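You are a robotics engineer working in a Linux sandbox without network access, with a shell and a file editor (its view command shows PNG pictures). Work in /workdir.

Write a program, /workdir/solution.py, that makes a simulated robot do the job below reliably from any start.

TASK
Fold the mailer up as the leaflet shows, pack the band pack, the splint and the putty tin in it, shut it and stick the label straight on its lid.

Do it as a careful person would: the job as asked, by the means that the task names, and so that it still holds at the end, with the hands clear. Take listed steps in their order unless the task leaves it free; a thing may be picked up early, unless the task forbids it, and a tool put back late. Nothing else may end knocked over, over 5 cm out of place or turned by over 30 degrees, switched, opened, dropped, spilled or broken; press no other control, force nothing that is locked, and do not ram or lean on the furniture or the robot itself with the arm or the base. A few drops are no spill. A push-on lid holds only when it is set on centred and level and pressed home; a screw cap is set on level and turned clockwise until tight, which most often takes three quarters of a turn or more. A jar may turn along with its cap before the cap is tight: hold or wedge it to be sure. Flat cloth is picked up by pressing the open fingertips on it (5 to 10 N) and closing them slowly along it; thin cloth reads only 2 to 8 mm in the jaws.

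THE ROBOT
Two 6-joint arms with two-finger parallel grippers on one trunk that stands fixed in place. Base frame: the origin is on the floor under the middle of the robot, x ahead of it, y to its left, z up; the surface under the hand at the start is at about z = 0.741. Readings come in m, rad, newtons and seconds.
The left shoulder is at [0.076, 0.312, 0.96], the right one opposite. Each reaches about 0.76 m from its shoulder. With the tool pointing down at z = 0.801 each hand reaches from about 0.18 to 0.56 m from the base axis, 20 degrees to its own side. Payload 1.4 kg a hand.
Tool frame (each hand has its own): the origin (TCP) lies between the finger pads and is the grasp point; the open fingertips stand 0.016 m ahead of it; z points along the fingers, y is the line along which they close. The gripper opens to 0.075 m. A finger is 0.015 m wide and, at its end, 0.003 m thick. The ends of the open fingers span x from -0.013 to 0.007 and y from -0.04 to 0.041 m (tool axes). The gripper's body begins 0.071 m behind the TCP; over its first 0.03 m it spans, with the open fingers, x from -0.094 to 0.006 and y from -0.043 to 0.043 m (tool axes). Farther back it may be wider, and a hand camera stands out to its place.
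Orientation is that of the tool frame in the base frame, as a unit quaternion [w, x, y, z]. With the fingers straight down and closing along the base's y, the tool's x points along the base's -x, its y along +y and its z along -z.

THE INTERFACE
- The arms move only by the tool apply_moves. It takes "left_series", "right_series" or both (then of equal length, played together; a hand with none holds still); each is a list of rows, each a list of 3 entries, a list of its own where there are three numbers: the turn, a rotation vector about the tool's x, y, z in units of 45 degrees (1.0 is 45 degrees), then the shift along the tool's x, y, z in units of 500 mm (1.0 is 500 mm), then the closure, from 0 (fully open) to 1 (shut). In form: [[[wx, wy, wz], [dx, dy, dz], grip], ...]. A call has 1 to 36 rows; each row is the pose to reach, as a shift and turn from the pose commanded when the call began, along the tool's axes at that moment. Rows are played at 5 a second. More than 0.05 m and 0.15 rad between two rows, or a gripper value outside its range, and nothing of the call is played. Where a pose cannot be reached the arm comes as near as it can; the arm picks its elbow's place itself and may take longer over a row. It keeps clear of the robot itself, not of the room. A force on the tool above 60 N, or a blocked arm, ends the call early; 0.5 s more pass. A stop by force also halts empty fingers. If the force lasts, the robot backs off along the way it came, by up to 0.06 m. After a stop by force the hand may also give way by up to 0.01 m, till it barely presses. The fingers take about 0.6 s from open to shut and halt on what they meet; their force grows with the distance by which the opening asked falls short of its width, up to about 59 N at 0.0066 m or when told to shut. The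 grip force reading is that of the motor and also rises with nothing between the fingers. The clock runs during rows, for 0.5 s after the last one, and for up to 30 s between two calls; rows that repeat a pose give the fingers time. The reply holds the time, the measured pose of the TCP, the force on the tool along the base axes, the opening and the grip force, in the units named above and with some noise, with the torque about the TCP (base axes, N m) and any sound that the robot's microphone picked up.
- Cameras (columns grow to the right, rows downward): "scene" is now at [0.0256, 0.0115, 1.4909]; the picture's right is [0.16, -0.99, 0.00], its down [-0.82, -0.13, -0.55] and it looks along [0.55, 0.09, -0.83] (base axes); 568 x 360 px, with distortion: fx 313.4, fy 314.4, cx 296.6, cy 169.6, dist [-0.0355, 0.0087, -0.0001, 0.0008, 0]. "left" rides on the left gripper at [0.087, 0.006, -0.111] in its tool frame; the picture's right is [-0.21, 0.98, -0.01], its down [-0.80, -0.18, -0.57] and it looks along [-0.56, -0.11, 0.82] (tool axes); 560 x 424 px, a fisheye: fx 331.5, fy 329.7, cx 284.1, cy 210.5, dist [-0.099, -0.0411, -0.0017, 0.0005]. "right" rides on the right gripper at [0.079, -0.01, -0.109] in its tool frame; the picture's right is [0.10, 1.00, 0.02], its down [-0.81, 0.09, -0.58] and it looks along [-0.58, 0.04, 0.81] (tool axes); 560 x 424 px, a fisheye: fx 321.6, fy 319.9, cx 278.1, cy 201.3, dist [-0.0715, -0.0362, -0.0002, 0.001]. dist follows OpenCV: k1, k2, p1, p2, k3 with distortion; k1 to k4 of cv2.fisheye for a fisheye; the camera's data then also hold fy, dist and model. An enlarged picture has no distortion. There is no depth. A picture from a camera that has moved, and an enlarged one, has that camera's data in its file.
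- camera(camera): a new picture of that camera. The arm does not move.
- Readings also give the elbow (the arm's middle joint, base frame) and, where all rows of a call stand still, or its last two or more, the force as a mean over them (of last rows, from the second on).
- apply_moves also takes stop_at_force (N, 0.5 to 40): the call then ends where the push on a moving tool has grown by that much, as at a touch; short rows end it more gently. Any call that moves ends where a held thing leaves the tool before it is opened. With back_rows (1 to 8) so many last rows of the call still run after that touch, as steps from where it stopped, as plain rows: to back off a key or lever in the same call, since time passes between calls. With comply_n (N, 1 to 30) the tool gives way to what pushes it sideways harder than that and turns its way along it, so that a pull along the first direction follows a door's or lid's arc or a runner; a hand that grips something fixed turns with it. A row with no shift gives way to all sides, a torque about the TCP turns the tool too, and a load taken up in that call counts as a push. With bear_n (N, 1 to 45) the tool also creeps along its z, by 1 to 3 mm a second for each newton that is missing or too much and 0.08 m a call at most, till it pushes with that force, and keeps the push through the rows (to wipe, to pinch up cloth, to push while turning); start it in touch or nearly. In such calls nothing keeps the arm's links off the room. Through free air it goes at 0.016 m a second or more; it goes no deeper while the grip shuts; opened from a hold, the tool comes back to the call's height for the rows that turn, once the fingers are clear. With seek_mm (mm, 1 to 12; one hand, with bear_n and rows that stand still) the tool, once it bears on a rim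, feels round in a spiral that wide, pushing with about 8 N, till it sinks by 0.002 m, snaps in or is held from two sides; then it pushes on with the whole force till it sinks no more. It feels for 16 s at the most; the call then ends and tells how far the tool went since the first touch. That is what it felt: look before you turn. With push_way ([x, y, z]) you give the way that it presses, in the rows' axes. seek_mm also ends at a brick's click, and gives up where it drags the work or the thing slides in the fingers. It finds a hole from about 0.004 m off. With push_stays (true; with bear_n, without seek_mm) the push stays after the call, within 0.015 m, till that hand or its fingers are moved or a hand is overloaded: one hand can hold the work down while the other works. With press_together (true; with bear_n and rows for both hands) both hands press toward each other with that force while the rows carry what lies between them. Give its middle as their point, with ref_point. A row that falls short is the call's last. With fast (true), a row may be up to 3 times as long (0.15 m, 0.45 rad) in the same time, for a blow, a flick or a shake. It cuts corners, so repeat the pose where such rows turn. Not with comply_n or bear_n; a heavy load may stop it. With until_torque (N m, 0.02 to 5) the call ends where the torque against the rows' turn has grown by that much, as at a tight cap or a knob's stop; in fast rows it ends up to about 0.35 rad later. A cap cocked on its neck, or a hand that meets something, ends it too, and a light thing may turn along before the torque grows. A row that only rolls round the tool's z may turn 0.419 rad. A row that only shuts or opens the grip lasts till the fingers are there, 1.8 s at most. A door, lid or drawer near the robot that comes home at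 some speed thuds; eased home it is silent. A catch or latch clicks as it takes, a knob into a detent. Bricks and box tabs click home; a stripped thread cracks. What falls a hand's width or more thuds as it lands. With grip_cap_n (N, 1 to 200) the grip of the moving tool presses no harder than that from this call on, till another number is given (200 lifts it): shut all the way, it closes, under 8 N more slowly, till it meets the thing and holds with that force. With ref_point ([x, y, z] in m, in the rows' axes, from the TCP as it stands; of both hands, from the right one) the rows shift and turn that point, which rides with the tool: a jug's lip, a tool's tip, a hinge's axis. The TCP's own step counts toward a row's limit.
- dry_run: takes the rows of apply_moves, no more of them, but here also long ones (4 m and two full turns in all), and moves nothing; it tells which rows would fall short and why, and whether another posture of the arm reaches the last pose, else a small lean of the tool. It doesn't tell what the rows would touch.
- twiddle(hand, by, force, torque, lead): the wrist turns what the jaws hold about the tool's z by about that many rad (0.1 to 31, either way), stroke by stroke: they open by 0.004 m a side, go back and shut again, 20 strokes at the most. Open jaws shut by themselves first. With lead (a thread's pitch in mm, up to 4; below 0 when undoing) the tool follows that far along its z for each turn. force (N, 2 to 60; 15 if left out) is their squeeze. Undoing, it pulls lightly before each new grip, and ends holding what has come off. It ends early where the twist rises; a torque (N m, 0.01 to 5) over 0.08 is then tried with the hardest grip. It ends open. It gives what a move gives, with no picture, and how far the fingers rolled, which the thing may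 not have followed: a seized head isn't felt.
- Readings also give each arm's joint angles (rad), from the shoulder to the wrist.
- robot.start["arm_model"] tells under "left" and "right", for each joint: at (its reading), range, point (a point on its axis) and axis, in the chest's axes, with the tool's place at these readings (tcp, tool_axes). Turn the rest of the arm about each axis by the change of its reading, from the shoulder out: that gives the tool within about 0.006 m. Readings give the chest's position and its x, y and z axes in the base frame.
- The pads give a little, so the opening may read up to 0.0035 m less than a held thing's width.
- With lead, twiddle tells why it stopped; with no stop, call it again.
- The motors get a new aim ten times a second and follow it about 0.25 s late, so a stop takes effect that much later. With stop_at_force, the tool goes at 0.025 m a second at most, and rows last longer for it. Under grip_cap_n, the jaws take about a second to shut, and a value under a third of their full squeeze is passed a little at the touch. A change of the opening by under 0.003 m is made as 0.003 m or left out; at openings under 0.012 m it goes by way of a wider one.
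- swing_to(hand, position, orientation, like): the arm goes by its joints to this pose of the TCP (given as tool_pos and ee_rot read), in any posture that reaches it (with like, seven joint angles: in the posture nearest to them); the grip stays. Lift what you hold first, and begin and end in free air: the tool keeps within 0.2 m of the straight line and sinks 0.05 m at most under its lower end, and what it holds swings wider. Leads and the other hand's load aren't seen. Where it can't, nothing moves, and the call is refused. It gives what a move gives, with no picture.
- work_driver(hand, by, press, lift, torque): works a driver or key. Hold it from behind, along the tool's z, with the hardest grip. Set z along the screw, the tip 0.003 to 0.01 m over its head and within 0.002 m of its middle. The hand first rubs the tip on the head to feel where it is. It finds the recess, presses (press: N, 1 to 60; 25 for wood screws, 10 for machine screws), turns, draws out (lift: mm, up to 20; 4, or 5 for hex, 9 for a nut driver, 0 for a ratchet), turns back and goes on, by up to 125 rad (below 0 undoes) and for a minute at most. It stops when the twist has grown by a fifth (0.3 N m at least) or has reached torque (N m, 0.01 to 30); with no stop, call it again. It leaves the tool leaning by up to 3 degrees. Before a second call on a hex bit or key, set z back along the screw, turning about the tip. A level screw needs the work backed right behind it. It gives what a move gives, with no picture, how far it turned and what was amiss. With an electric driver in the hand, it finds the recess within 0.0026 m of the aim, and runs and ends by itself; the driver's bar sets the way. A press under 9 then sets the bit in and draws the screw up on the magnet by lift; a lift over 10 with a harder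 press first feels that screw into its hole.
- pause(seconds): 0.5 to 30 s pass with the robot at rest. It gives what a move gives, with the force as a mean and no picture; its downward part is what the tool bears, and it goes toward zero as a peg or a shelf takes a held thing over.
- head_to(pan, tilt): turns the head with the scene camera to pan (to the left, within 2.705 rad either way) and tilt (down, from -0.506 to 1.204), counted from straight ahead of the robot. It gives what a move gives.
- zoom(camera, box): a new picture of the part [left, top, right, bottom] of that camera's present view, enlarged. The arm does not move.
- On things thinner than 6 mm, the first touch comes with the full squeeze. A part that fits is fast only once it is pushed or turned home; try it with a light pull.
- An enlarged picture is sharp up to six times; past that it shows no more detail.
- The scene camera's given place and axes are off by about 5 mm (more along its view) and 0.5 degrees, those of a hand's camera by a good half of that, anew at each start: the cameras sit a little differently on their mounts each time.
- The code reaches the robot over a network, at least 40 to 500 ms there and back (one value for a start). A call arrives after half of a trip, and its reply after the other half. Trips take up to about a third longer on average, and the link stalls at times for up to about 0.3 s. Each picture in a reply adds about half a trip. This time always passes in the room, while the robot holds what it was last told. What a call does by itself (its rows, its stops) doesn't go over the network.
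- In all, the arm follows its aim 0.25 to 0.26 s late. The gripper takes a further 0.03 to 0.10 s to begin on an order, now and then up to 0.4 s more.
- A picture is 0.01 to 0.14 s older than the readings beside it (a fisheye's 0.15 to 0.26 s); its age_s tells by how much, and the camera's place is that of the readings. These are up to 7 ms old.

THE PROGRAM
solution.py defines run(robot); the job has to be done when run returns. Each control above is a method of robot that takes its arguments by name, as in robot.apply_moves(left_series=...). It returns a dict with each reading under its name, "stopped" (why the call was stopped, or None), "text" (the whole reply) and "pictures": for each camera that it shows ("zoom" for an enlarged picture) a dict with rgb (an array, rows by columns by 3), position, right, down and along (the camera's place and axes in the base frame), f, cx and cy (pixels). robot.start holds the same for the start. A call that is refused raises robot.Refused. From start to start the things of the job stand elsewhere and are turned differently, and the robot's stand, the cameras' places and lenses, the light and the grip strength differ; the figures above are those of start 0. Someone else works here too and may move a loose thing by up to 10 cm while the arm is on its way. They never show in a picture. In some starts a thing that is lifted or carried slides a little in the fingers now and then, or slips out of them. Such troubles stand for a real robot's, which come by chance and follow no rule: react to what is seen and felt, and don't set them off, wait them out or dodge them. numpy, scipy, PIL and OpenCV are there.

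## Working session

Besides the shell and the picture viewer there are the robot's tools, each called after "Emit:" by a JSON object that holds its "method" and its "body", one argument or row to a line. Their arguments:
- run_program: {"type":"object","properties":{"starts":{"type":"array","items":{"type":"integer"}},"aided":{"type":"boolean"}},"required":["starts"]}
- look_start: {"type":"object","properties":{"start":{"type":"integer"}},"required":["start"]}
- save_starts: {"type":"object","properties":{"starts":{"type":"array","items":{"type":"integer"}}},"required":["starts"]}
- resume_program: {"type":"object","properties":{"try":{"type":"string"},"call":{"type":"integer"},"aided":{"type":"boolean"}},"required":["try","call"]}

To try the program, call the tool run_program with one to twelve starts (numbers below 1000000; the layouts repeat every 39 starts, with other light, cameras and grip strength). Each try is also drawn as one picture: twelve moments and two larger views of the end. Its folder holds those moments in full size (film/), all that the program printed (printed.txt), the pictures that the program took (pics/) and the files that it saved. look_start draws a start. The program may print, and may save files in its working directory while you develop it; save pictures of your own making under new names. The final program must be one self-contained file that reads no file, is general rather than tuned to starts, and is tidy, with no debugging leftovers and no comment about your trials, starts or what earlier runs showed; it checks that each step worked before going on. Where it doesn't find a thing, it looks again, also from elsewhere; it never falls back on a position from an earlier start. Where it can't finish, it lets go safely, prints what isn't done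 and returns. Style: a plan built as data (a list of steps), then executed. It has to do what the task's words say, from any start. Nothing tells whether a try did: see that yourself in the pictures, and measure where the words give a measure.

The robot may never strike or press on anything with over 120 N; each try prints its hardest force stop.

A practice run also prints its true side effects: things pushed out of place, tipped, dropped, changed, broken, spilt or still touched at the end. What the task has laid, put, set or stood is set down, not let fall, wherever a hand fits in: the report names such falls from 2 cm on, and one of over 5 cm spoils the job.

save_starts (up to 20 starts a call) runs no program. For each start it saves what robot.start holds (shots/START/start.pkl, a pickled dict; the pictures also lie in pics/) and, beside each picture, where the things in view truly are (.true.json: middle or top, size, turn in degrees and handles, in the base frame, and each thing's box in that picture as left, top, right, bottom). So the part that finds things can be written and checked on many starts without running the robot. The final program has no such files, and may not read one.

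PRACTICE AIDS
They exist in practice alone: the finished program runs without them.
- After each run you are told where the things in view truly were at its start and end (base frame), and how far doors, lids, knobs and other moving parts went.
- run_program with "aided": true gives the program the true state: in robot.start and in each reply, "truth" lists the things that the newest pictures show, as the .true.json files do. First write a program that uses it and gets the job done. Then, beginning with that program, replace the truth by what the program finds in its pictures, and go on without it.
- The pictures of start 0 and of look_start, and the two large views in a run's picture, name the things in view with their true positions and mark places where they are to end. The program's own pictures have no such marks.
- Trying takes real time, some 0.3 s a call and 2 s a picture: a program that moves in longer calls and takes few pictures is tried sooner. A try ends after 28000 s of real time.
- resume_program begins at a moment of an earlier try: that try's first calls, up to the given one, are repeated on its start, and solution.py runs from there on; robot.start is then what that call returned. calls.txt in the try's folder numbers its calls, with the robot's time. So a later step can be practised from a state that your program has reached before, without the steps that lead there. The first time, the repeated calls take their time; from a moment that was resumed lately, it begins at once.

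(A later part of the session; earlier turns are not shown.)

```bash
cd /workdir; for s in 0 12 25; do echo == $s; grep -E "LOOK|Trouble|>>|why" runs/108_start$s/log.txt | sed -E 's/ [A-Za-z]+~-?[0-9]+//g; s/, 7[0-9]+\]/]/; s/ t0 \|//; s/; the commanded.*//; s/ (Lbe|Lfe|Rbe|Rfe)=(8.|90)//g' | cut -c1-130 | uniq -f3; done
```

```text
== 0
LOOK start [6s] M[407, -7] -87 
LOOK aside band pack [21s] M[407, -7] -87 
LOOK aside splint [45s] M[407, -7] -87 
LOOK aside band pack [72s] M[407, -7] -87 
LOOK slid [92s] M[401, 78] -64 
LOOK slid [111s] M[403, 72] -74 
LOOK front [147s] M[403, 72] -74 F=24
LOOK front [186s] M[403, 72] -74 F=85 Lfe=-7 Rfe=-7
LOOK back [222s] M[403, 72] -74 F=85 Lfe=-7 Lw=17 Rfe=-7
LOOK back [261s] M[403, 72] -74 Lfe=-7 Lw=18 Rfe=-7
LOOK back [302s] M[403, 72] -74 Lbe=-10 Lfe=-7 Lw=18 Rfe=-7
LOOK left back ear [335s] M[403, 72] -74 Lfe=-7 Lw=18 Rfe=-7
LOOK left front ear [373s] M[403, 72] -74 Lw=18 Rfe=-7
LOOK right back ear [408s] M[403, 72] -74 Lw=18 Rfe=-7
LOOK right front ear [442s] M[403, 72] -74 B=80 Lw=18
LOOK side left [474s] M[403, 72] -74 B=80 Li=23 Lw=18
LOOK side left [509s] M[403, 72] -74 B=79 Li=30 Lo=50 Lt=3 Lw=18
LOOK side right [541s] M[403, 72] -74 B=79 Li=30 Lo=50 Lt=3 Lw=18 Ri=27
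LOOK side right [574s] M[403, 72] -74 Li=30 Lo=50 Lt=3 Lw=18 Ri=31 Rt=3
LOOK roll [605s] M[403, 72] -74 Li=50 Lo=54 Lt=7 Lw=18 Ri=31 Rt=3
LOOK lock left [633s] M[403, 72] -74 Li=50 Lo=41 Lt=7 Lw=18 Ri=31 Rt=3
   >> [661s] stopped in row 2 (left hand): the force on the tool passed its limit at 61 N (the readings are from after the stop)
LOOK lock left [678s] M[408, 69] -74 Li=80 Lo=60 Lt=19 Lw=58 Ri=31 Rt=3
Trouble lock left the left hand has no room at stop 8 of its stroke
LOOK lock left [678s] M[408, 69] -74 Li=80 Lo=60 Lt=19 Lw=58 Ri=31 Rt=3
Trouble lock left the left hand has no room at stop 8 of its stroke
LOOK lock left [678s] M[408, 69] -74 Li=80 Lo=60 Lt=19 Lw=58 Ri=31 Rt=3
Trouble lock left ['run', 'step']
== 12
LOOK start [6s] M[450, 119] -84 
LOOK slid [31s] M[417, 82] -67 
LOOK slid [52s] M[409, 69] -80 
LOOK front [98s] M[417, 69] -82 
LOOK front [136s] M[427, 68] -85 F=17
LOOK front [179s] M[427, 69] -85 F=86 Lfe=-9 Rfe=-9
LOOK back [218s] M[428, 69] -86 F=86 Lfe=-9 Lw=16 Rfe=-9
LOOK back [259s] M[427, 69] -86 F=86 Lfe=-9 Lw=18 Rfe=-9
LOOK back [303s] M[431, 20] -83 t2 | Lbe=-10 Lfe=-9 Lw=17 Rfe=-9 Ro=4
LOOK left back ear [339s] M[429, 18] -82 t1 | Lfe=-9 Lw=17 Rfe=-9 Ro=4 Rt=3
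LOOK left front ear [378s] M[428, 18] -82 t1 | Lw=17 Rfe=-9 Ro=4 Rt=3
LOOK right back ear [416s] M[425, 19] -83 t1 | Lw=17 Rfe=-9 Ri=3 Ro=4 Rt=3
LOOK right front ear [454s] M[431, 24] -78 t1 | Lw=17 Ri=3 Ro=4 Rt=3
LOOK side left [490s] M[430, 23] -78 t1 | Li=37 Lt=3 Lw=17 Ri=3 Ro=4 Rt=3
LOOK side left [527s] M[429, 23] -78 t1 | Li=41 Lo=44 Lt=3 Lw=17 Ri=3 Ro=4 Rt=3
LOOK side right [567s] M[429, 25] -78 Li=41 Lo=44 Lt=3 Lw=17 Ri=31 Rt=3
LOOK side right [605s] M[429, 25] -78 Li=41 Lo=44 Lt=3 Lw=17 Ri=32 Ro=49 Rt=4
LOOK roll [637s] M[434, 23] -80 Li=61 Lo=51 Lt=3 Lw=17 Ri=32 Ro=48 Rt=4
LOOK lock left [696s] M[435, 23] -80 Li=72 Lo=51 Lt=39 Lw=17 Ri=31 Ro=48 Rt=4
   >> [716s]  heard: click, click
LOOK lock left [729s] M[435, 24] -80 Li=99 Lo=90 Lt=80 Lw=17 Ri=31 Ro=48 Rt=4
   >> [756s]  heard: click, click
LOOK lock right [770s] M[436, 23] -80 Li=99 Lo=90 Lt=80 Lw=17 Ro=90 Rt=81
LOOK band pack [800s] M[433, 34] -78 Li=99 Lo=90 Lt=80 Lw=17 Rt=81
LOOK splint [832s] M[433, 34] -78 Li=99 Lo=90 Lt=80 Lw=17 Rt=81
LOOK putty tin [863s] M[440, 26] -78 Li=99 Lo=90 Lt=80 Lw=17 Rt=81
Trouble wings the right hand has no reach at stop 0 of its stroke
LOOK wings [863s] M[440, 26] -78 Li=99 Lo=90 Lt=80 Lw=17 Rt=81
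Trouble wings the right hand has no reach at stop 0 of its stroke
LOOK wings [863s] M[440, 26] -78 Li=99 Lo=90 Lt=80 Lw=17 Rt=81
Trouble wings the right hand has no reach at stop 0 of its stroke
LOOK wings [863s] M[440, 26] -78 Li=99 Lo=90 Lt=80 Lw=17 Rt=81
Trouble wings ['run', 'step']
== 25
LOOK start [5s] M[447, 78] -120 
LOOK aside splint [35s] M[447, 78] -120 
   >> [54s]  heard: thud
LOOK slid [61s] M[385, 75] -67 
LOOK slid [80s] M[407, 55] -85 
LOOK front [118s] M[422, 52] -90 F=32
LOOK front [158s] M[423, 52] -90 F=84 Lfe=-5 Rfe=-5
LOOK back [196s] M[424, 50] -90 F=84 Lfe=-5 Rfe=-5
LOOK back [237s] M[425, 49] -91 F=84 Lfe=-5 Rfe=-5
LOOK back [278s] M[414, 40] -90 F=84 Lfe=-5 Rfe=-5
LOOK back [320s] M[413, 40] -90 F=84 Lfe=-5 Rfe=-5
LOOK back [362s] M[412, 24] -90 Lfe=-5 Rfe=-5
Trouble back ['run', 'step']
```

```bash
cd /workdir && ls -l --time-style=+%H:%M:%S runs/108_start12/solution.py runs/108_start12/log.txt runs/108_start25/log.txt runs/108_start12/pics/000_scene.png | cut -c24-; cat > tmp/t3.py <<'E'
import pickle,cv2,numpy as np
D=pickle.load(open('/workdir/runs/108_start12/data.pkl','rb'))
print([(i,d['tag']) for i,d in enumerate(D)][10:])
rows=[]
for i in (12,18):
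    ims=[cv2.imdecode(p['rgb'],1)[...,::-1] for p in D[i]['pics']]
    rows.append(np.hstack([im[(im.shape[0]-350)//2:][:350,50:500] for im in ims]))
cv2.imwrite('/workdir/tmp/m.jpg',np.vstack(rows))
E
python3 tmp/t3.py
```

```text
t   8728 22:06:49 runs/108_start12/log.txt
t 289639 00:00:00 runs/108_start12/pics/000_scene.png
t  89045 21:40:08 runs/108_start12/solution.py
t   2841 21:51:48 runs/108_start25/log.txt
[(10, 'left front ear'), (11, 'right back ear'), (12, 'right front ear'), (13, 'side left'), (14, 'side left'), (15, 'side right'), (16, 'side right'), (17, 'roll'), (18, 'lock left'), (19, 'lock left'), (20, 'lock right'), (21, 'band pack'), (22, 'splint'), (23, 'putty tin'), (24, 'wings'), (25, 'wings'), (26, 'wings')]
```

View /workdir/tmp/m.jpg

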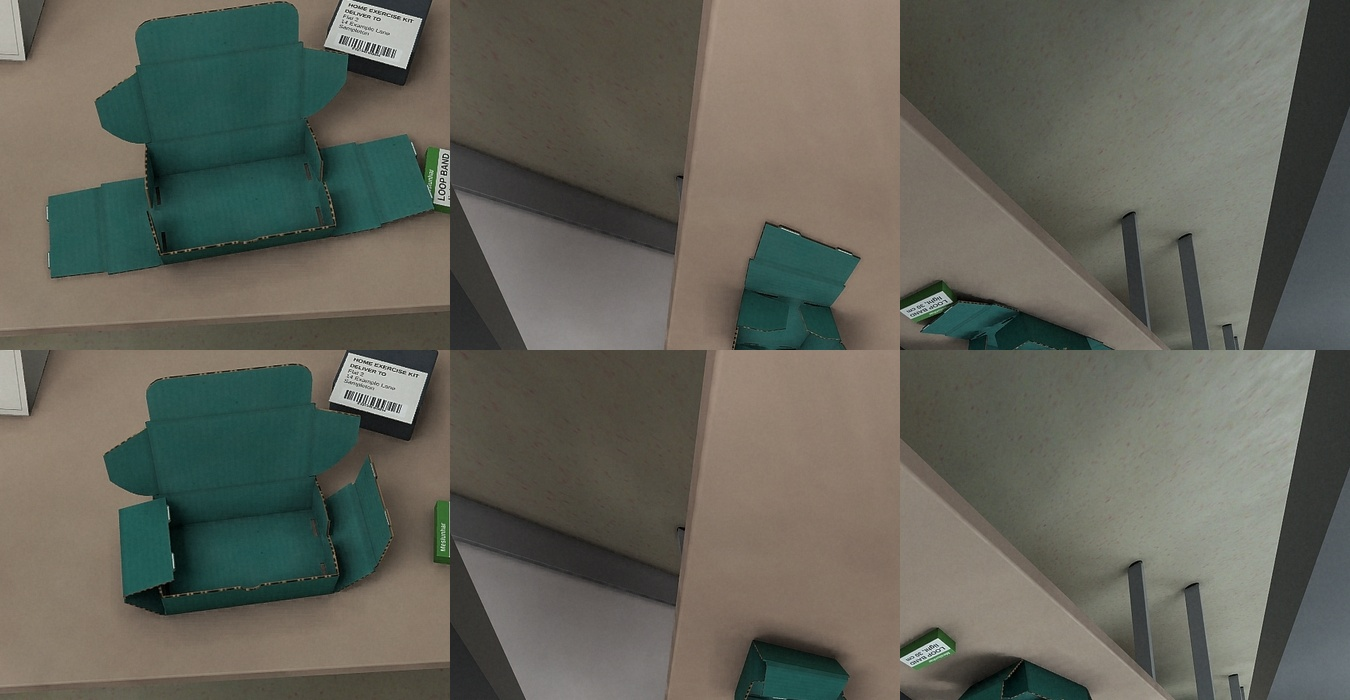

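```bash
cd /workdir && python3 - <<'E'
s=open('src/core.py').read()
s=s.replace('''        self.rgb = np.asarray(data["rgb"])
''','''        self.rgb = cv2.GaussianBlur(np.asarray(data["rgb"], np.float32), (0, 0), 0.8)
''')
s=s.replace('''def rot(vector):
    return Rotation.from_rotvec(np.array(vector, float)).as_matrix()''','''def rot(vector):
    vector = np.array(vector, float)
    return cv2.Rodrigues(vector)[0] if vector.ndim == 1 else Rotation.from_rotvec(vector).as_matrix()''')
open('src/core.py','w').write(s)
E
cat > src/sight.py <<'E'


# ---------------------------------------------------------------- outlines in pictures

def greenness(rgb):
    return np.minimum(rgb[..., 1], rgb[..., 2]) - rgb[..., 0]


def tealness(rgb):
    """From 0 to 1: how much a colour is like the card's."""
    return np.clip((greenness(rgb) / (rgb[..., 0] + 6) - 0.06) / 0.34, 0, 1)


def blobs(mask, least=20):
    """The connected parts of a mask, largest first."""
    _, labels, stats, _ = cv2.connectedComponentsWithStats(mask.astype(np.uint8))
    areas = stats[1:, cv2.CC_STAT_AREA]
    return [labels == k + 1 for k in np.argsort(-areas)[:8] if areas[k] >= least]


def closed(mask, size):
    return cv2.morphologyEx(mask.astype(np.uint8), cv2.MORPH_CLOSE, cv2.getStructuringElement(cv2.MORPH_ELLIPSE, (size, size))) > 0


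def fit_outline(view, contrast, outline, start, spread, reaches, weigh=None):
    """Adjusts parameters till an outline lies where a contrast picture steps down.

    outline(parameters) gives points on it and points a little outside it; weigh(parameters) how much each counts.
    Gives the parameters and, for each point, whether it lies on such a step.
    """
    x = np.zeros(len(start))
    for reach in reaches:
        pixels, beyond = view.project(outline(start + x * spread))
        across = unit(beyond - pixels)
        steps = np.arange(-reach - 1, reach + 1.1, 0.5)
        profile = sample(contrast, pixels[:, None] + across[:, None] * steps[:, None])
        drops, steps = np.nan_to_num(profile[:, :-2] - profile[:, 2:]), steps[1:-1]
        peaks = np.argmax(drops * np.exp(-(steps / reach) ** 2), axis=1)
        shares = np.maximum(drops, 1e-3) ** 2 * (np.abs(steps - steps[peaks, None]) < 1.6)
        offsets = shares @ steps / shares.sum(1)
        found = (drops[np.arange(len(peaks)), peaks] > 2.5) & view.inside(pixels)
        weights = found * (weigh(start + x * spread) if weigh else 1.0)
        slopes = np.column_stack([np.sum((view.project(outline(start + (x + 1e-3 * d) * spread)[0]) - pixels) * across, 1)
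                                  for d in np.eye(len(x))]) / 1e-3
        change = np.zeros(len(x))
        for scale in reach * np.array([0.5, 0.3, 0.2, 0.2]):
            misses = offsets - slopes @ change
            pull = slopes.T * weights / (scale ** 2 + misses ** 2)
            change = np.linalg.solve(pull @ slopes + np.eye(len(x)), pull @ offsets - x)
        x += change
    return start + x * spread, found & (np.abs(misses) < 1.6)


def fit_camera(view, contrast, points, spread, reaches):
    """The pose from which a view shows an outline of known place; with the count of points that agree."""
    def moved(x):
        return view.pose @ pose(rot(x[:3]), x[3:])

    x, agree = fit_outline(view, contrast, lambda x: apply(view.pose @ inverse(moved(x)), points), np.zeros(6),
                           np.repeat(spread, 3), reaches)
    return moved(x), int(agree.sum())


# ---------------------------------------------------------------- seeing the mailer

PLAN_OF_BLANK = np.full((500, 640), -1, np.int32)
for number, panel in enumerate(PANELS.values()):
    cv2.fillPoly(PLAN_OF_BLANK, [np.round(panel[3][:, 1::-1] / MM + (320, 250)).astype(np.int32)], number)


def panel_at(points):
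    """The number of the panel at each place of the flat blank, or -1."""
    x, y = np.moveaxis(np.clip(points[..., :2] / MM + (250.5, 320.5), 0, (499, 639)).astype(int), -1, 0)
    return PLAN_OF_BLANK[x, y]


def _rims():
    """Points round all panels: their panel, place, outward direction, and whether the card is cut there."""
    parts = [along_outline(panel[3], 0.005) for panel in PANELS.values()]
    owners = np.repeat(np.arange(len(parts)), [len(points) for points, _ in parts])
    points, outward = np.vstack([points for points, _ in parts]), np.cross(np.vstack([ways for _, ways in parts]), EZ)
    parents = np.array([list(PANELS).index(panel[0] or "floor") for panel in PANELS.values()])
    beyond = panel_at(points + 2 * MM * outward)
    return owners, points, outward, (beyond < 0) | ((parents[beyond] != owners) & (parents[owners] != beyond))


RIM_OWNERS, RIM, RIM_OUTWARD, RIM_CUT = _rims()
BLANK_OUTLINE = np.array([RIM, RIM + MM * RIM_OUTWARD])[
    :, np.all([panel_at(RIM + d * MM * RIM_OUTWARD) < 0 for d in (2, 5, 10)], 0)] + EZ * CARD / 2

# The mailer's state as a vector: x, y, yaw, then these creases, with their ranges. "rolled" stands for two creases.
BENDS = {"back": (0, 112), "lid": (-12, 96), "front": (0, 115), "tuck": (-8, 135),
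         **{f"{hand} {name}": span for hand in HANDS for name, span in (
             ("outer", (0, 92)), ("rolled", (0, 182)), ("front ear", (-16, 120)), ("back ear", (-16, 120)), ("wing", (-8, 135)))}}
BEND_INDEX = {name: 3 + k for k, name in enumerate(BENDS)}


def rolled(angles, hand):
    return angles[f"{hand} top"] + angles[f"{hand} inner"]


class MailerFit:
    """Finds the place and the creases with which the mailer looks as in a view."""

    def __init__(self, view, height):
        self.view, self.height, self.contrast = view, height, greenness(view.rgb)
        teal = tealness(view.rgb)
        self.card = (blobs(closed(teal > 0.5, 7), 2000) or [None])[0]
        if self.card is None:
            raise Trouble("the mailer is not in sight")
        self.gain = cv2.resize(np.maximum(teal, 0.5 * self.card) - 0.4, None, fx=0.5, fy=0.5, interpolation=cv2.INTER_AREA)
        dx, dy = (cv2.Sobel(cv2.GaussianBlur(self.contrast, (0, 0), 0.7), -1, *order) for order in ((1, 0), (0, 1)))
        edges, heading = cv2.Canny(dx.astype(np.int16), dy.astype(np.int16), 18, 30, L2gradient=True) > 0, np.arctan2(-dy, -dx)
        self.from_edges = np.array([cv2.distanceTransform(
            (~(edges & (np.abs(wrap(heading - k * math.pi / 8)) < 0.5))).astype(np.uint8), cv2.DIST_L2, 3) for k in range(16)])

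    @staticmethod
    def state(mailer, angles):
        angles = {**angles, **{f"{hand} rolled": rolled(angles, hand) for hand in HANDS}}
        return np.array([*mailer[:2, 3], yaw_of(mailer), *(angles[name] for name in BENDS)])

    def unpack(self, x):
        angles = {name: float(x[k]) for name, k in BEND_INDEX.items()}
        for hand in HANDS:
            roll = angles.pop(f"{hand} rolled")
            angles[f"{hand} top"] = float(np.interp(roll, (0, 65, 110, 180), (0, 5, 36, 80)))
            angles[f"{hand} inner"] = roll - angles[f"{hand} top"]
        return level(x[0], x[1], self.height, x[2]), angles

    def places(self, x):
        mailer, angles = self.unpack(x)
        return mailer @ np.array(list(folded(angles).values())[1:])

    def rims(self, places):
        """The rims of the faces that are turned to the camera, and points a little outside them."""
        eyes = apply(inverse(places), self.view.pose[:3, 3])[RIM_OWNERS]
        points = RIM + np.outer(np.sign(eyes[:, 2]), EZ) * CARD / 2
        T = places[RIM_OWNERS]
        return np.einsum("nij,knj->kni", T[:, :3, :3], [points, points + MM * RIM_OUTWARD]) + T[:, :3, 3]

    def silhouette(self, places):
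        mask = np.zeros(self.gain.shape, np.uint8)
        for T, panel in zip(places, PANELS.values()):
            cv2.fillPoly(mask, [np.round(4 * self.view.project(apply(T, panel[3])) - 2).astype(np.int32)], 1, shift=3)
        return mask

    def showing(self, places, mask):
        """For each point of the rims: its pixel, the way across the rim there, and how clearly it ought to show."""
        back, rims = inverse(places), self.rims(places)
        eyes, points = apply(back, self.view.pose[:3, 3]), apply(back, rims[0])
        rays = unit(eyes[:, None] - points)
        ahead = (CARD / 2 - points[..., 2]) / (rays[..., 2] + 1e-9)
        hides = (panel_at(points + rays * ahead[..., None]) == np.arange(len(places))[:, None]) & (ahead > 4 * MM)
        own = rays[RIM_OWNERS, np.arange(len(RIM))]
        pixels, beyond = self.view.project(rims)
        lengthwise = self.view.project(rims[0] + np.cross(rims[1] - rims[0], places[RIM_OWNERS, :3, 2])) - pixels
        across = unit(lengthwise[:, ::-1] * (1, -1))
        across *= np.sign(np.sum(across * (beyond - pixels), 1))[:, None]
        stands_out = sample(mask, (pixels + 5 * across)[None] / 2)[0] == 0
        cut_shows = RIM_CUT & (np.sum(own * RIM_OUTWARD, 1) > 0.3)
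        clear = ~hides.any(0) & (stands_out | cut_shows) & self.view.inside(pixels) & (np.abs(own[:, 2]) > 0.02)
        length = np.linalg.norm(lengthwise, axis=1)
        return pixels, across, clear * length / length.max()

    def weights(self, x):
        places = self.places(x)
        return self.showing(places, self.silhouette(places))[2]

    def covering(self, x):
        return np.sum(self.gain, where=self.silhouette(self.places(x)) > 0)

    def score(self, x, blur=2.0):
        places = self.places(x)
        mask = self.silhouette(places)
        pixels, across, weights = self.showing(places, mask)
        columns, rows = np.clip(pixels.round().astype(int), 0, self.view.size - 1).T
        away = self.from_edges[np.round(np.arctan2(across[:, 1], across[:, 0]) * 8 / math.pi).astype(int) % 16, rows, columns]
        return weights @ (np.exp(-(away / blur) ** 2) - 0.4) + 0.2 * np.sum(self.gain, where=mask > 0)

    def refine(self, x, reaches=(7, 4, 2.5), give=4.0):
        """The nearest good fit, and the panels of it whose rims are not where they should show."""
        x, agree = fit_outline(self.view, self.contrast, lambda x: self.rims(self.places(x)), x,
                               np.array([0.01, 0.01, 0.06] + [give] * len(BENDS)), reaches, lambda x: 0.3 * self.weights(x))
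        x[3:] = np.clip(x[3:], *np.transpose(list(BENDS.values())))
        weights = self.weights(x)
        missing, due = np.bincount(RIM_OWNERS, weights * ~agree), np.bincount(RIM_OWNERS, weights)
        return x, [name for name, a, b in zip(PANELS, missing, due) if a > 1.5 + 0.25 * b]

    def locate(self, x, turns):
        """Shifts and turns the mailer as it is till it covers the card in the picture."""
        def centred(x):
            middles = [self.view.on_plane(np.argwhere(mask).mean(0)[::-1] * scale, self.height) if mask.any() else 0
                       for mask, scale in ((self.card[::2, ::2], 2), (self.silhouette(self.places(x)), 2))]
            return x + np.pad((middles[0] - middles[1])[:2], (0, len(x) - 2))

        ways = np.eye(len(x))[:3]
        x = max([x] + [centred(centred(x + ways[2] * turn * DEG)) for turn in turns], key=self.covering)
        for step in (8, 4, 4, 2, 2):
            for way in ways * np.array([[MM], [MM], [0.4 * DEG]]):
                x = max((x + k * step * way for k in (0, -1, 1)), key=self.covering)
        return x

    def scan(self, x, names, step):
        """The best state with any angles of one or two creases."""
        index = [BEND_INDEX[name] for name in names]
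        grid = np.stack(np.meshgrid(*(np.arange(*BENDS[name], step) for name in names)), -1).reshape(-1, len(names))
        states = np.tile(x, (len(grid), 1))
        states[:, index] = grid
        return max([x, *states], key=lambda y: self.score(y, 1.5 + step / 4) - min(1.5, np.abs(y - x).sum() / 10))

    def track(self, mailer, *guesses, turns=(-30, -15, 0, 15, 30)):
        """From where the mailer was and what its creases may be to what they are; and how well that covers the card."""
        x, doubtful = max((self.refine(self.locate(self.state(mailer, angles), turns)) for angles in guesses),
                          key=lambda fit: self.score(fit[0]))
        doubtful += [name for name in PANELS if np.ptp([angles.get(name, 0) for angles in guesses]) > 3]
        for _ in range(3):
            y = x
            if {"back", "lid"} & set(doubtful):
                y = self.scan(self.scan(y, ["back"], 1.5), ["lid"], 2)
            for name in BENDS:
                hand = name.split()[0]
                if name.endswith("outer") and set(side_panels(hand)[:3]) & set(doubtful):
                    y = self.scan(y, [name, f"{hand} rolled"], 7.5)
                elif name in doubtful and name not in ("back", "lid"):
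                    y = self.scan(y, [name], 2.5)
            if y is x:
                break
            y, doubtful = self.refine(y)
            if self.score(y) < self.score(x) + 0.5:
                break
            x = y
        mask = self.silhouette(self.places(x)) > 0
        card = cv2.resize(self.card.astype(np.uint8), mask.shape[::-1]) > 0
        return *self.unpack(x), np.sum(mask & card) / np.sum(mask | card)
E
sed -i 's#src/blank.py src/motion.py#src/blank.py src/sight.py src/motion.py#' b.sh; sh b.sh e52
cat > tools/trk.py <<'E'
import sys;sys.path.insert(0,'/workdir/tools')
from layouts import *
from mont import mont
def view(p):
    p=dict(p);p['rgb']=cv2.imdecode(p['rgb'],1);return View(p)
def draw(f,M,A,tag=''):
    im=np.clip(f.view.rgb[...,::-1],0,255).astype('u1').copy();P=f.places(f.state(M,A));px,_,w=f.showing(P,f.silhouette(P))
    for p in px[w>0]: cv2.circle(im,tuple(int(round(v*8)) for v in p),7,(0,0,255),-1,shift=3)
    cv2.putText(im,tag,(4,16),0,.55,(0,255,255),1);return im
FLAT={n:0. for n in PANELS}
def scene_fix(v,M):
    def parts(x): return level(x[0],x[1],x[2],x[3]),about(v.given[:3,3],(x[4],x[5],0))
    x,ok=fit_outline(v,greenness(v.rgb),lambda x:apply(inverse(parts(x)[1])@parts(x)[0],BLANK_OUTLINE),np.r_[M[:3,3],yaw_of(M),0,0],np.array([.02,.02,.015,.05,.01,.01]),(8,5,3,2))
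    M,C=parts(x);return M,inverse(v.given)@C@v.given,ok.mean(),x[4:]/DEG
if __name__=='__main__':
  bad=[]
  for st in map(int,sys.argv[1:]):
    D=pickle.load(open(f'/workdir/runs/108_start{st}/data.pkl','rb'))
    v=view(D[0]['pics'][0]);f=MailerFit(v,.741);t=time.time();M=f.unpack(f.locate(f.state(level(.4,0,0,0),FLAT),range(0,360,10)))[0]
    M,C,ok,e=scene_fix(v,M);T=D[0]['truth']['mailer'];G=M[:3,3]-T['centre'];print(st,G*1e3,yaw_of(M)/DEG-T['yaw'],ok,e*10,time.time()-t);A=FLAT
    for i,d in enumerate(D[1:],1):
        v=view(d['pics'][0]);v.pose=v.given@C;t=time.time();f=MailerFit(v,M[2,3]);prev=D[i-1]['angles']
        exp={**A,**{n:a for n,a in d['guess'][1].items() if abs(a-prev.get(n,0))>1}}
        M,A,q=f.track(d['guess'][0],*([A,exp] if exp!=A else [A]));T=d['truth'].get('mailer',T)
        tr={TRUE_NAMES[n[7:]]:u['now'] for n,u in d['truth'].items() if 'now' in u}
        er={n:A[n]-a for n,a in tr.items() if n.split()[-1] not in('top','inner')}
        for h in HANDS:
            if h+' top' in tr and h+' inner' in tr: er[h+' inner']=rolled(A,h)-rolled(tr,h)
        big=' '.join(f'{SHORT[n]}{tr[n]:.0f}{e:+.0f}' for n,e in er.items() if abs(e)>2.5)
        print(i,d['tag'][:12],(M[:3,3]-T['centre']-G)[:2]*1e3,'%.1f q%.2f %.1fs'%(yaw_of(M)/DEG-T['yaw'],q,time.time()-t),'F%.0f B%.0f'%(A['front'],A['back']),big)
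        if any(abs(e)>6 for e in er.values()): bad.append(draw(f,M,A,f'{st}/{i} {big}'))
  if bad: mont(bad[:6],'/workdir/tmp/m.jpg',3,.8)
E
OMP_NUM_THREADS=1 python3 tools/trk.py 12
```

```text
12 [-3 -2 4] -0.0842733075687363 1.0 [3 3] 0.0853891372680664
1 slid [1 -0] -0.4 q0.97 0.1s F0 B0 
2 slid [-0 1] 0.1 q0.97 0.1s F0 B0 
3 front [-0 0] -0.0 q0.97 0.1s F0 B0 
4 front [-0 1] -0.4 q0.97 1.9s F17 B0 
5 front [-0 -0] -0.5 q0.97 0.4s F85 B0 
6 back [-0 1] 0.2 q0.97 0.4s F85 B0 
7 back [-0 1] 0.2 q0.97 0.6s F86 B63 
8 back [1 0] 1.0 q0.97 3.2s F86 B78 
9 left back ea [-0 1] -0.0 q0.97 0.4s F85 B77 
10 left front e [-1 0] 0.2 q0.97 1.2s F82 B76 
11 right back e [-1 1] 0.1 q0.97 1.3s F82 B78 Ro4+3 Ri3-3
12 right front  [-1 0] 0.1 q0.96 1.0s F76 B78 
13 side left [-1 1] 0.2 q0.96 2.2s F76 B78 Ro4+3
14 side left [-0 1] 0.4 q0.96 4.5s F76 B78 Ro4+3
15 side right [-1 -0] 0.3 q0.96 3.8s F76 B78 
16 side right [-1 -0] 0.2 q0.95 3.7s F76 B78 Ri32-3
17 roll [-0 -0] 0.2 q0.96 4.9s F76 B78 
18 lock left [-0 1] -0.2 q0.96 3.6s F83 B83 
19 lock left [-0 0] -0.2 q0.96 1.5s F88 B86 Lfe90-6 Lbe90-5
20 lock right [1 0] 0.1 q0.96 2.4s F88 B89 Lfe90-6 Lbe90-5
21 band pack [1 0] -0.2 q0.90 2.9s F88 B89 Lfe90-6 Lbe90-5 Rfe90-3
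22 splint [1 0] -0.2 q0.84 1.5s F88 B89 Lfe90-6 Lbe90-5 Rfe90-3
23 putty tin [-0 1] 0.1 q0.81 1.6s F89 B89 Lfe90-6 Lbe90-5
24 wings [-0 1] 0.1 q0.82 1.4s F88 B89 Lfe90-6 Lbe90-5
25 wings [-0 1] 0.1 q0.82 1.2s F89 B89 Lfe90-6 Lbe90-5
26 wings [-0 1] 0.1 q0.82 1.5s F89 B89 Lfe90-6 Lbe90-5
```

```bash
cd /workdir && OMP_NUM_THREADS=1 python3 tools/trk.py 0 25 | awk '{ if ($NF !~ /^B[0-9]+$/ ) print }'; cat > tmp/t4.py <<'E'
import sys;sys.path.insert(0,'/workdir/tools')
from trk import *
import glob
D=pickle.load(open('/workdir/runs/108_start12/data.pkl','rb'));v=view(D[0]['pics'][0]);f=MailerFit(v,.741);M=f.unpack(f.locate(f.state(level(.4,0,0,0),FLAT),range(0,360,10)))[0];M,C,*_=scene_fix(v,M)
b=bench(12);setang(b,TRAY+'Lw=17');A=b.angles;M=level(.393,.043,M[2,3],-93*DEG);ims=[]
for n,e in ((339,{}),(352,{'left wing':54,'right wing':54}),(363,{'tuck':43}),(378,{'tuck':95}),(395,{'left wing':95}),(411,{'right wing':95}),(418,{'lid':90}),(443,{})):
    p=json.load(open(f'/workdir/runs/107_start12/pics/{n}_zoom.json'));p['rgb']=cv2.imread(f'/workdir/runs/107_start12/pics/{n}_zoom.png')[...,::-1];v=View(p);v.pose=v.given@C;f=MailerFit(v,M[2,3]);t=time.time()
    M,A,q=f.track(M,A,{**A,**e});s=' '.join('%s%.1f'%(SHORT[k],A[k]) for k in ('front','back','lid','tuck','left wing','right wing'));print(n,s,'q%.2f %.1fs'%(q,time.time()-t));ims.append(draw(f,M,A,s)[:280,100:460])
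mont(ims[2:],'/workdir/tmp/m.jpg',3,1)
E
python3 tmp/t4.py
```

```text
0 [-3 -7 0] -0.49900750460028576 1.0 [2 2] 0.09006953239440918
10 back [0 -1] -0.3 q0.94 0.6s F85 B84 Lbe-10+5
12 left front e [0 -1] -0.3 q0.94 0.9s F80 B79 Lfe81+3
13 right back e [0 -1] -0.3 q0.94 1.4s F80 B79 Lfe81+3
16 side left [0 -1] -0.3 q0.93 1.2s F79 B78 Li30+4
17 side right [0 -1] -0.3 q0.92 1.1s F79 B77 Li30+3
19 roll [1 -0] -0.4 q0.91 3.1s F76 B75 Li50+3
20 lock left [1 -0] -0.5 q0.92 4.7s F84 B86 Lo41-8 Li50+111
22 lock left [1 -1] -0.5 q0.93 1.5s F81 B81 Lfe83+4
23 lock left [1 -1] -0.6 q0.93 1.4s F81 B81 Lfe83+4
25 [7 3 1] 0.8503655859236687 1.0 [-1 -1] 0.10060930252075195
339 F88.9 B88.9 lid0.2 tuck0.8 Lw17.8 Rw0.0 q0.84 3.3s
352 F89.0 B89.5 lid-0.3 tuck-0.2 Lw57.4 Rw55.2 q0.84 3.0s
363 F89.0 B88.7 lid3.8 tuck40.4 Lw58.2 Rw53.1 q0.82 3.8s
378 F89.2 B89.8 lid0.8 tuck92.7 Lw58.6 Rw54.2 q0.81 1.5s
395 F88.7 B90.1 lid-2.3 tuck93.3 Lw102.6 Rw54.7 q0.81 3.1s
411 F88.8 B91.9 lid-3.7 tuck94.2 Lw103.1 Rw101.4 q0.81 3.4s
418 F88.4 B90.6 lid92.2 tuck94.2 Lw103.1 Rw101.4 q0.95 3.1s
443 F88.3 B90.6 lid92.4 tuck94.2 Lw103.1 Rw101.4 q0.64 1.2s
```

View /workdir/tmp/m.jpg

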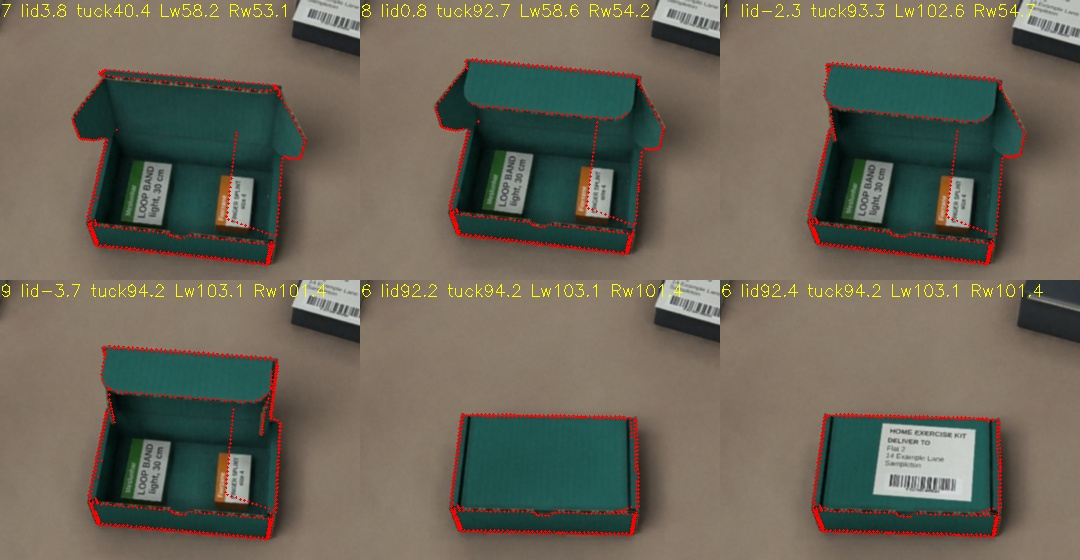

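```bash
cd /workdir && cat > tmp/t2.py <<'E'
import sys;sys.path.insert(0,'/workdir/tools')
from layouts import *
from mont import mont
np.set_printoptions(formatter={'float':lambda v:'%.2f'%v})
rows={};ims=[];edges=[]
for st in range(40):
    b=bench(st);v=View(b.rig.robot.start['pictures']['scene']);f=b.rig.robot.start['pictures']['scene']['rgb'].astype('f4')
    def feat(P): c=np.log(sample(f,v.project(P)[None])[0]+6);return np.stack([c[:,0]-c[:,1],c[:,1]-c[:,2],c.mean(-1)],-1)
    g=np.array([(x,y,b.mailer[2,3]) for x in np.arange(.3,.7,.02) for y in np.arange(-.5,.5,.02)]);c=feat(g);k=(c[:,:2].sum(1)>.15)&(c[:,2]>4);tb=np.median(c[k],0);rows.setdefault('table',[]).append(tb);rows.setdefault('tsd',[]).append(np.percentile(abs(c[k]-tb),85,axis=0))
    for n,it in b.items.items():
        P=box_points(it.place,it.size*((.6,.6,1) if n==TIN else (.9,.9,1)),.003);c=feat(P[P[:,2]>P[:,2].max()-1e-4]);sat=np.hypot(c[:,0],c[:,1])
        if (sat>.7).mean()>.1:
            rows.setdefault(n,[]).append(np.median(c[sat>.7],0)-[0,0,tb[2]])
            if n!=TIN: rows.setdefault('white',[]).append(np.median(c[c[:,2]>np.percentile(c[:,2],75)],0)-tb)
    Y,X=np.meshgrid(np.arange(0.6,-0.6,-.005),np.arange(0.42,0.15,-.005));im=sample(f,v.project(np.stack([X,Y,0*X+b.mailer[2,3]],-1)))[...,::-1].astype('u1').copy();im[24,::4]=255;im[::4,20]=255;im[::4,-20]=255;ims.append(im)
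for k,r in rows.items(): print(k,len(r),*[np.percentile(np.array(r)[:,j],[0,10,50,90,100]) for j in range(3)])
mont(ims,'/workdir/tmp/m.jpg',5,1)
E
python3 tmp/t2.py
```

```text
table 40 [0.02 0.06 0.14 0.22 0.31] [0.05 0.13 0.22 0.35 0.51] [4.42 4.56 4.77 4.95 5.17]
tsd 40 [0.01 0.01 0.03 0.05 0.12] [0.01 0.02 0.03 0.07 0.39] [0.10 0.21 0.28 0.36 0.51]
band pack 15 [-0.64 -0.56 -0.49 -0.40 -0.20] [0.62 0.63 0.71 0.82 0.86] [-1.11 -0.83 -0.52 -0.24 -0.12]
white 31 [-0.25 -0.22 -0.12 -0.06 -0.03] [-0.39 -0.27 -0.17 -0.08 -0.01] [0.11 0.26 0.42 0.70 0.82]
putty tin 36 [0.70 0.75 0.84 0.96 1.06] [-0.13 -0.04 0.14 0.48 0.72] [-0.83 -0.64 -0.39 -0.21 -0.02]
splint 16 [0.35 0.38 0.49 0.54 0.57] [0.55 0.66 0.75 0.93 1.03] [-1.18 -0.74 -0.40 -0.10 0.08]
```

View /workdir/tmp/m.jpg

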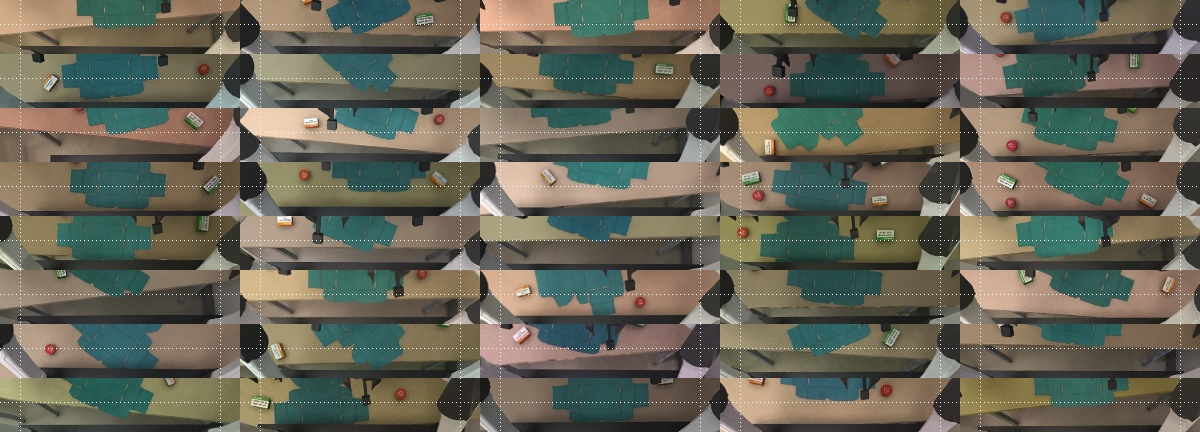

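```bash
cd /workdir && cat > src/survey.py <<'E'


# ---------------------------------------------------------------- seeing the other things

@dataclass
class Item:
    place: np.ndarray  # under its middle, x along its long side
    size: np.ndarray


# About how large the things are (mm), and the hue of their print (see hues).
ITEMS = {"band pack": ((81, 48, 18.5), (-0.55, 0.78)), "splint": ((71, 42, 18), (0.55, 0.9)),
         "putty tin": ((52, 52, 19), (0.95, 0.08))}
TIN = "putty tin"
LABEL = np.array([110, 92, 0]) * MM
FEEDER = np.array([124, 148, 75]) * MM
FEEDER_FOOT = pose(None, (0, 0.025, -FEEDER[2]))

CELL = 4 * MM
GRID = np.stack(np.meshgrid(np.arange(0, 1.1, CELL), np.arange(-0.8, 0.8, CELL), [0], indexing="ij"), -1)[:, :, 0]


def cells(points):
    index = np.clip(((points - GRID[0, 0])[..., :2] / CELL).round().astype(int), 0, np.array(GRID.shape[:2]) - 1)
    return index[..., 0], index[..., 1]


def distances(*clouds):
    """For each cell of the table, how far it is from the nearest of some points, seen from above."""
    free = np.ones(GRID.shape[:2], np.uint8)
    for cloud in clouds:
        free[cells(cloud)] = 0
    return np.minimum(cv2.distanceTransform(free, cv2.DIST_L2, 5), 1000) * CELL


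def box_points(T, size, step=0.02):
    """Points on the sides and top of a box that stands on the origin of T."""
    grid = np.stack(np.meshgrid(*[np.linspace(-0.5, 0.5, 2 + int(s / step)) for s in size]), -1).reshape(-1, 3)
    grid = grid[(np.abs(grid).max(1) == 0.5) & (grid[:, 2] > -0.5)]
    return apply(T, (grid + [0, 0, 0.5]) * size)


def rim_of(size, round_=False):
    """Points round a rectangle or an ellipse, and the outward direction at each."""
    corners = rot(np.outer(np.arange(24) * 15 * DEG, EZ)) @ EX if round_ else [(-1, -1, 0), (1, -1, 0), (1, 1, 0), (-1, 1, 0)]
    points, ways = along_outline(np.array(corners) / 2, 0.06)
    return points * size, np.cross(ways, EZ)


def hues(rgb):
    """Red over green, green over blue and brightness, as logarithms."""
    return np.log(rgb + 6) @ np.array([(1, 0, 1 / 3), (-1, 1, 1 / 3), (0, -1, 1 / 3)], np.float32)


def table_hue(view, height):
    seen = hues(sample(view.rgb, view.project(GRID[90:170, 90:310] + height * EZ))).reshape(-1, 3)
    return np.median(seen[(seen[:, 0] + seen[:, 1] > 0.1) & (seen[:, 2] > np.percentile(seen[:, 2], 30))], 0)


def print_of(name, hue):
    """Where a picture has the colour of a thing's print."""
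    wanted = np.array(ITEMS[name][1])
    along, off = hue[..., :2] @ wanted / (wanted @ wanted), hue[..., :2] @ unit(wanted[::-1] * (1, -1))
    return (along > 0.68) & (np.abs(off) < 0.33 * along)


def near_edge(view, mailer):
    """The table's edge in front of the flat blank, as x at y = 0 and its slope."""
    ys, xs, slopes = np.linspace(-0.42, 0.42, 60), np.arange(0.14, 0.45, 0.003), np.arange(-0.3, 0.3, 0.01)
    blank, best = apply(mailer, BLANK_OUTLINE[0]), []
    for slope in slopes:
        hue = hues(sample(view.rgb, view.project(np.stack(np.broadcast_arrays(xs[:, None] + slope * ys, ys, mailer[2, 3]), -1))))
        steps = np.percentile(np.linalg.norm(hue[4:] - hue[:-4], axis=2), 30, axis=1)
        best.append(steps * (xs[2:-2] < np.min(blank[:, 0] - slope * blank[:, 1]) + 0.03))
    steps, slopes = np.max(best, 0), slopes[np.argmax(best, 0)]
    last = np.flatnonzero(steps >= min(0.1, steps.max()))[-1]
    k = max(range(max(0, last - 2), last + 1), key=lambda k: steps[k])
    return xs[k + 2], slopes[k]


def standing_things(view, height, known):
    """Points of upright walls along the near side of whatever else stands on the far part of the table."""
    hidden = np.zeros(view.rgb.shape[:2], np.uint8)
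    for cloud in known:
        outline = cv2.convexHull(view.project(np.vstack([cloud, cloud * (1, 1, 0) + height * EZ])).astype(np.int32))
        cv2.polylines(cv2.fillConvexPoly(hidden, outline, 1), [outline], True, 1, 9)
    off = hues(view.rgb) - table_hue(view, height)
    strange = ((np.hypot(off[..., 0], off[..., 1]) > 0.13) | (off[..., 2] > 0.38) | (off[..., 2] < -0.9)) & (hidden == 0)
    mask = sample(closed(strange, 5).astype(np.uint8), view.project(GRID + height * EZ))
    mask = cv2.morphologyEx(mask * (GRID[..., 0] > 0.5) * (np.abs(GRID[..., 1]) < 0.6), cv2.MORPH_OPEN, np.ones((7, 7)))
    mask = np.any([part for part in blobs(mask, 1200) if part[-40:].any()] or [0 * mask], 0)
    columns = np.flatnonzero(mask.any(0))[::4]
    feet = GRID[mask.argmax(0)[columns], columns]
    return (feet[feet[:, 0] < 0.88, None] + np.outer(height + np.arange(0.01, 0.36, 0.035), EZ)).reshape(-1, 3)


def best_rectangle(view, gain, middle, reach, size, yaws, cell=2 * MM):
    """The level rectangle near a point that covers most gain, and its mean gain."""
    offsets = np.arange(-reach, reach + cell / 2, cell)
    points = middle + np.stack(np.meshgrid(offsets, offsets, [0], indexing="ij"), -1)[:, :, 0]
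    pixels, half = view.project(points), int(0.55 * math.hypot(*size[:2]) / cell) + 3
    flat, patch = sample(gain, pixels) * view.inside(pixels), points[:2 * half + 1, :2 * half + 1] - points[half, half]
    found = []
    for yaw in np.array(yaws) * DEG:
        out = np.max(np.abs(patch @ rot(EZ * yaw))[..., :2] - size[:2] / 2, -1)
        inner, ring = out < 0, (out > cell) & (out < cell + 0.006)
        gains = cv2.filter2D(flat, -1, (inner / inner.sum() - 0.5 * ring / ring.sum()).astype(np.float32))
        found.append((gains.max(), level(*points.reshape(-1, 3)[gains.argmax()], yaw)))
    return max(found, key=lambda entry: entry[0])[::-1]


def spot_item(view, name, height):
    """About where a thing lies, or None."""
    points = view.on_plane(np.moveaxis(np.indices(view.size), 0, -1).swapaxes(0, 1), height + 0.015)
    near_by = (np.hypot(points[..., 0], points[..., 1]) < 0.95) & (points[..., 0] > 0.12)
    parts = blobs(closed(print_of(name, hues(view.rgb)) & near_by, 5), 12)
    return points[parts[0]].mean(0) if parts else None


def fit_item(view, name, about_at, height, table):
    """A thing's place and size from a close view, on whichever face it lies; or None."""
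    hue = hues(view.rgb)
    off, own = hue - table, print_of(name, hue)
    marked = np.hypot(np.hypot(off[..., 0], off[..., 1]) / 0.24, np.maximum(off[..., 2] - 0.08, 0) / 0.3)
    marked = np.minimum(marked, 1) * (greenness(view.rgb) < 0.12 * view.rgb[..., 0]) * (own | (off[..., 2] > -0.9))
    marked[np.any([print_of(other, hue) for other in ITEMS if other != name], 0)] = 0
    marked = cv2.GaussianBlur(cv2.morphologyEx(marked.astype(np.float32), cv2.MORPH_CLOSE, np.ones((9, 9))), (0, 0), 1.2)
    usual, found = np.array(ITEMS[name][0]) * MM, []
    for order, liking in (((0, 1, 2), 0.25), ((0, 2, 1), 0), ((1, 2, 0), -0.1)):
        size = usual[list(order)]
        top, gain = best_rectangle(view, marked + np.float32(0.3) * own, np.append(about_at[:2], height + 0.7 * size[2]),
                                   0.07, size, range(0, 180, 6))
        found.append((gain + liking, size, top))
    _, size, top = max(found, key=lambda entry: entry[0])
    round_ = size[0] == size[1]
    points, outward = rim_of(size, round_)
    turned_away = np.sum(outward * (apply(inverse(top), view.pose[:3, 3]) - points), 1) < 0
    points[turned_away, 2] = size[2]
    x, agree = fit_outline(view, 40 * marked, lambda x: apply(level(x[0], x[1], height, x[2]), x[3] * np.array([points, points + MM * outward])),
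                           np.array([*top[:2, 3], yaw_of(top), 1]), np.array([0.01, 0.01, 0.1, 0.05]), (14, 9, 6, 4))
    return Item(level(x[0], x[1], height, x[2]), x[3] * size) if agree.mean() > 0.35 else None


def whiteness(view, table):
    return np.clip((hues(cv2.dilate(view.rgb, np.ones((3, 3))))[..., 2] - table[2] + 0.6) / 1.0, 0, 1).astype(np.float32)


def spot_label(view, height, table):
    """About where the white label lies on its dark feeder, or None."""
    gain = whiteness(view, table) + 0.6 * tealness(view.rgb)
    place, gain = best_rectangle(view, gain, np.array([0.55, 0, height + FEEDER[2]]), 0.55, LABEL + 0.006, range(-180, 0, 8), 5 * MM)
    return place if gain > 0.5 else None


def fit_label(view, guess):
    """The label's pose from a close view, or None."""
    points, outward = rim_of(LABEL)
    light = cv2.morphologyEx(view.rgb.min(-1), cv2.MORPH_CLOSE, np.ones((11, 11)))
    x, agree = fit_outline(view, light, lambda x: apply(level(*x), [points, points + MM * outward]),
                           np.array([*guess[:3, 3], yaw_of(guess)]), np.array([0.01, 0.01, 0.0003, 0.1]), (24, 14, 8, 4, 3))
    return level(*x) if agree.mean() > 0.55 else None
E
python3 - <<'E'
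import re
s=open('/workdir/src/work.py').read()
s=re.sub(r'def box_points.*?\n\n\n','',s,flags=re.S,count=1);open('/workdir/src/work.py','w').write(s)
s=open('/workdir/src/pack.py').read()
s=s.replace('ITEMS = ("band pack", "splint", "putty tin")\nTIN = ITEMS[2]\n','')
s=re.sub(r'@dataclass\nclass Item.*?\n\n\n','',s,flags=re.S,count=1).replace('without=ITEMS','without=tuple(ITEMS)');open('/workdir/src/pack.py','w').write(s)
s=open('/workdir/src/label.py').read().replace("LABEL = np.array([110, 92])\n","");open('/workdir/src/label.py','w').write(s)
E
sed -i 's#src/sight.py#src/sight.py src/survey.py#' b.sh; sh b.sh e50
cat > tmp/t5.py <<'E'
import sys;sys.path.insert(0,'/workdir/tools')
from trk import *
ims=[];E={}
for st in range(40):
    b=bench(st);v=View(b.rig.robot.start['pictures']['scene']);z=b.mailer[2,3];tb=table_hue(v,z);e=near_edge(v,b.mailer);o=[]
    for n,it in b.items.items():
        p=spot_item(v,n,z)
        if p is None or math.dist(p[:2],it.place[:2,3])>.04: o.append(n[:4]+('?' if p is None else '!'))
    L=spot_label(v,z,tb)
    if L is None or gap(L,b.label)[0]>.02 or gap(L,b.label)[1]>.15: o.append('label'+('?' if L is None else '!'))
    W=standing_things(v,z,[*b.things.values(),apply(b.mailer,RIM)]);E[st]=(e,W)
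    im=np.clip(v.rgb[...,::-1],0,255).astype('u1').copy()
    for p in v.project(np.vstack([[(e[0]+e[1]*y,y,z) for y in np.arange(-.5,.5,.05)],W[W[:,2]<z+.02]])): cv2.circle(im,tuple(int(x) for x in p),2,(0,0,255),-1)
    cv2.putText(im,f'{st} '+' '.join(o),(70,325),0,.9,(0,255,255),2);ims.append(im[20:335,60:500])
pickle.dump(E,open('edges.pkl','wb'));mont(ims[:35],'/workdir/tmp/m.jpg',7,.46)
E
python3 tmp/t5.py
```

```text
(no output)
```

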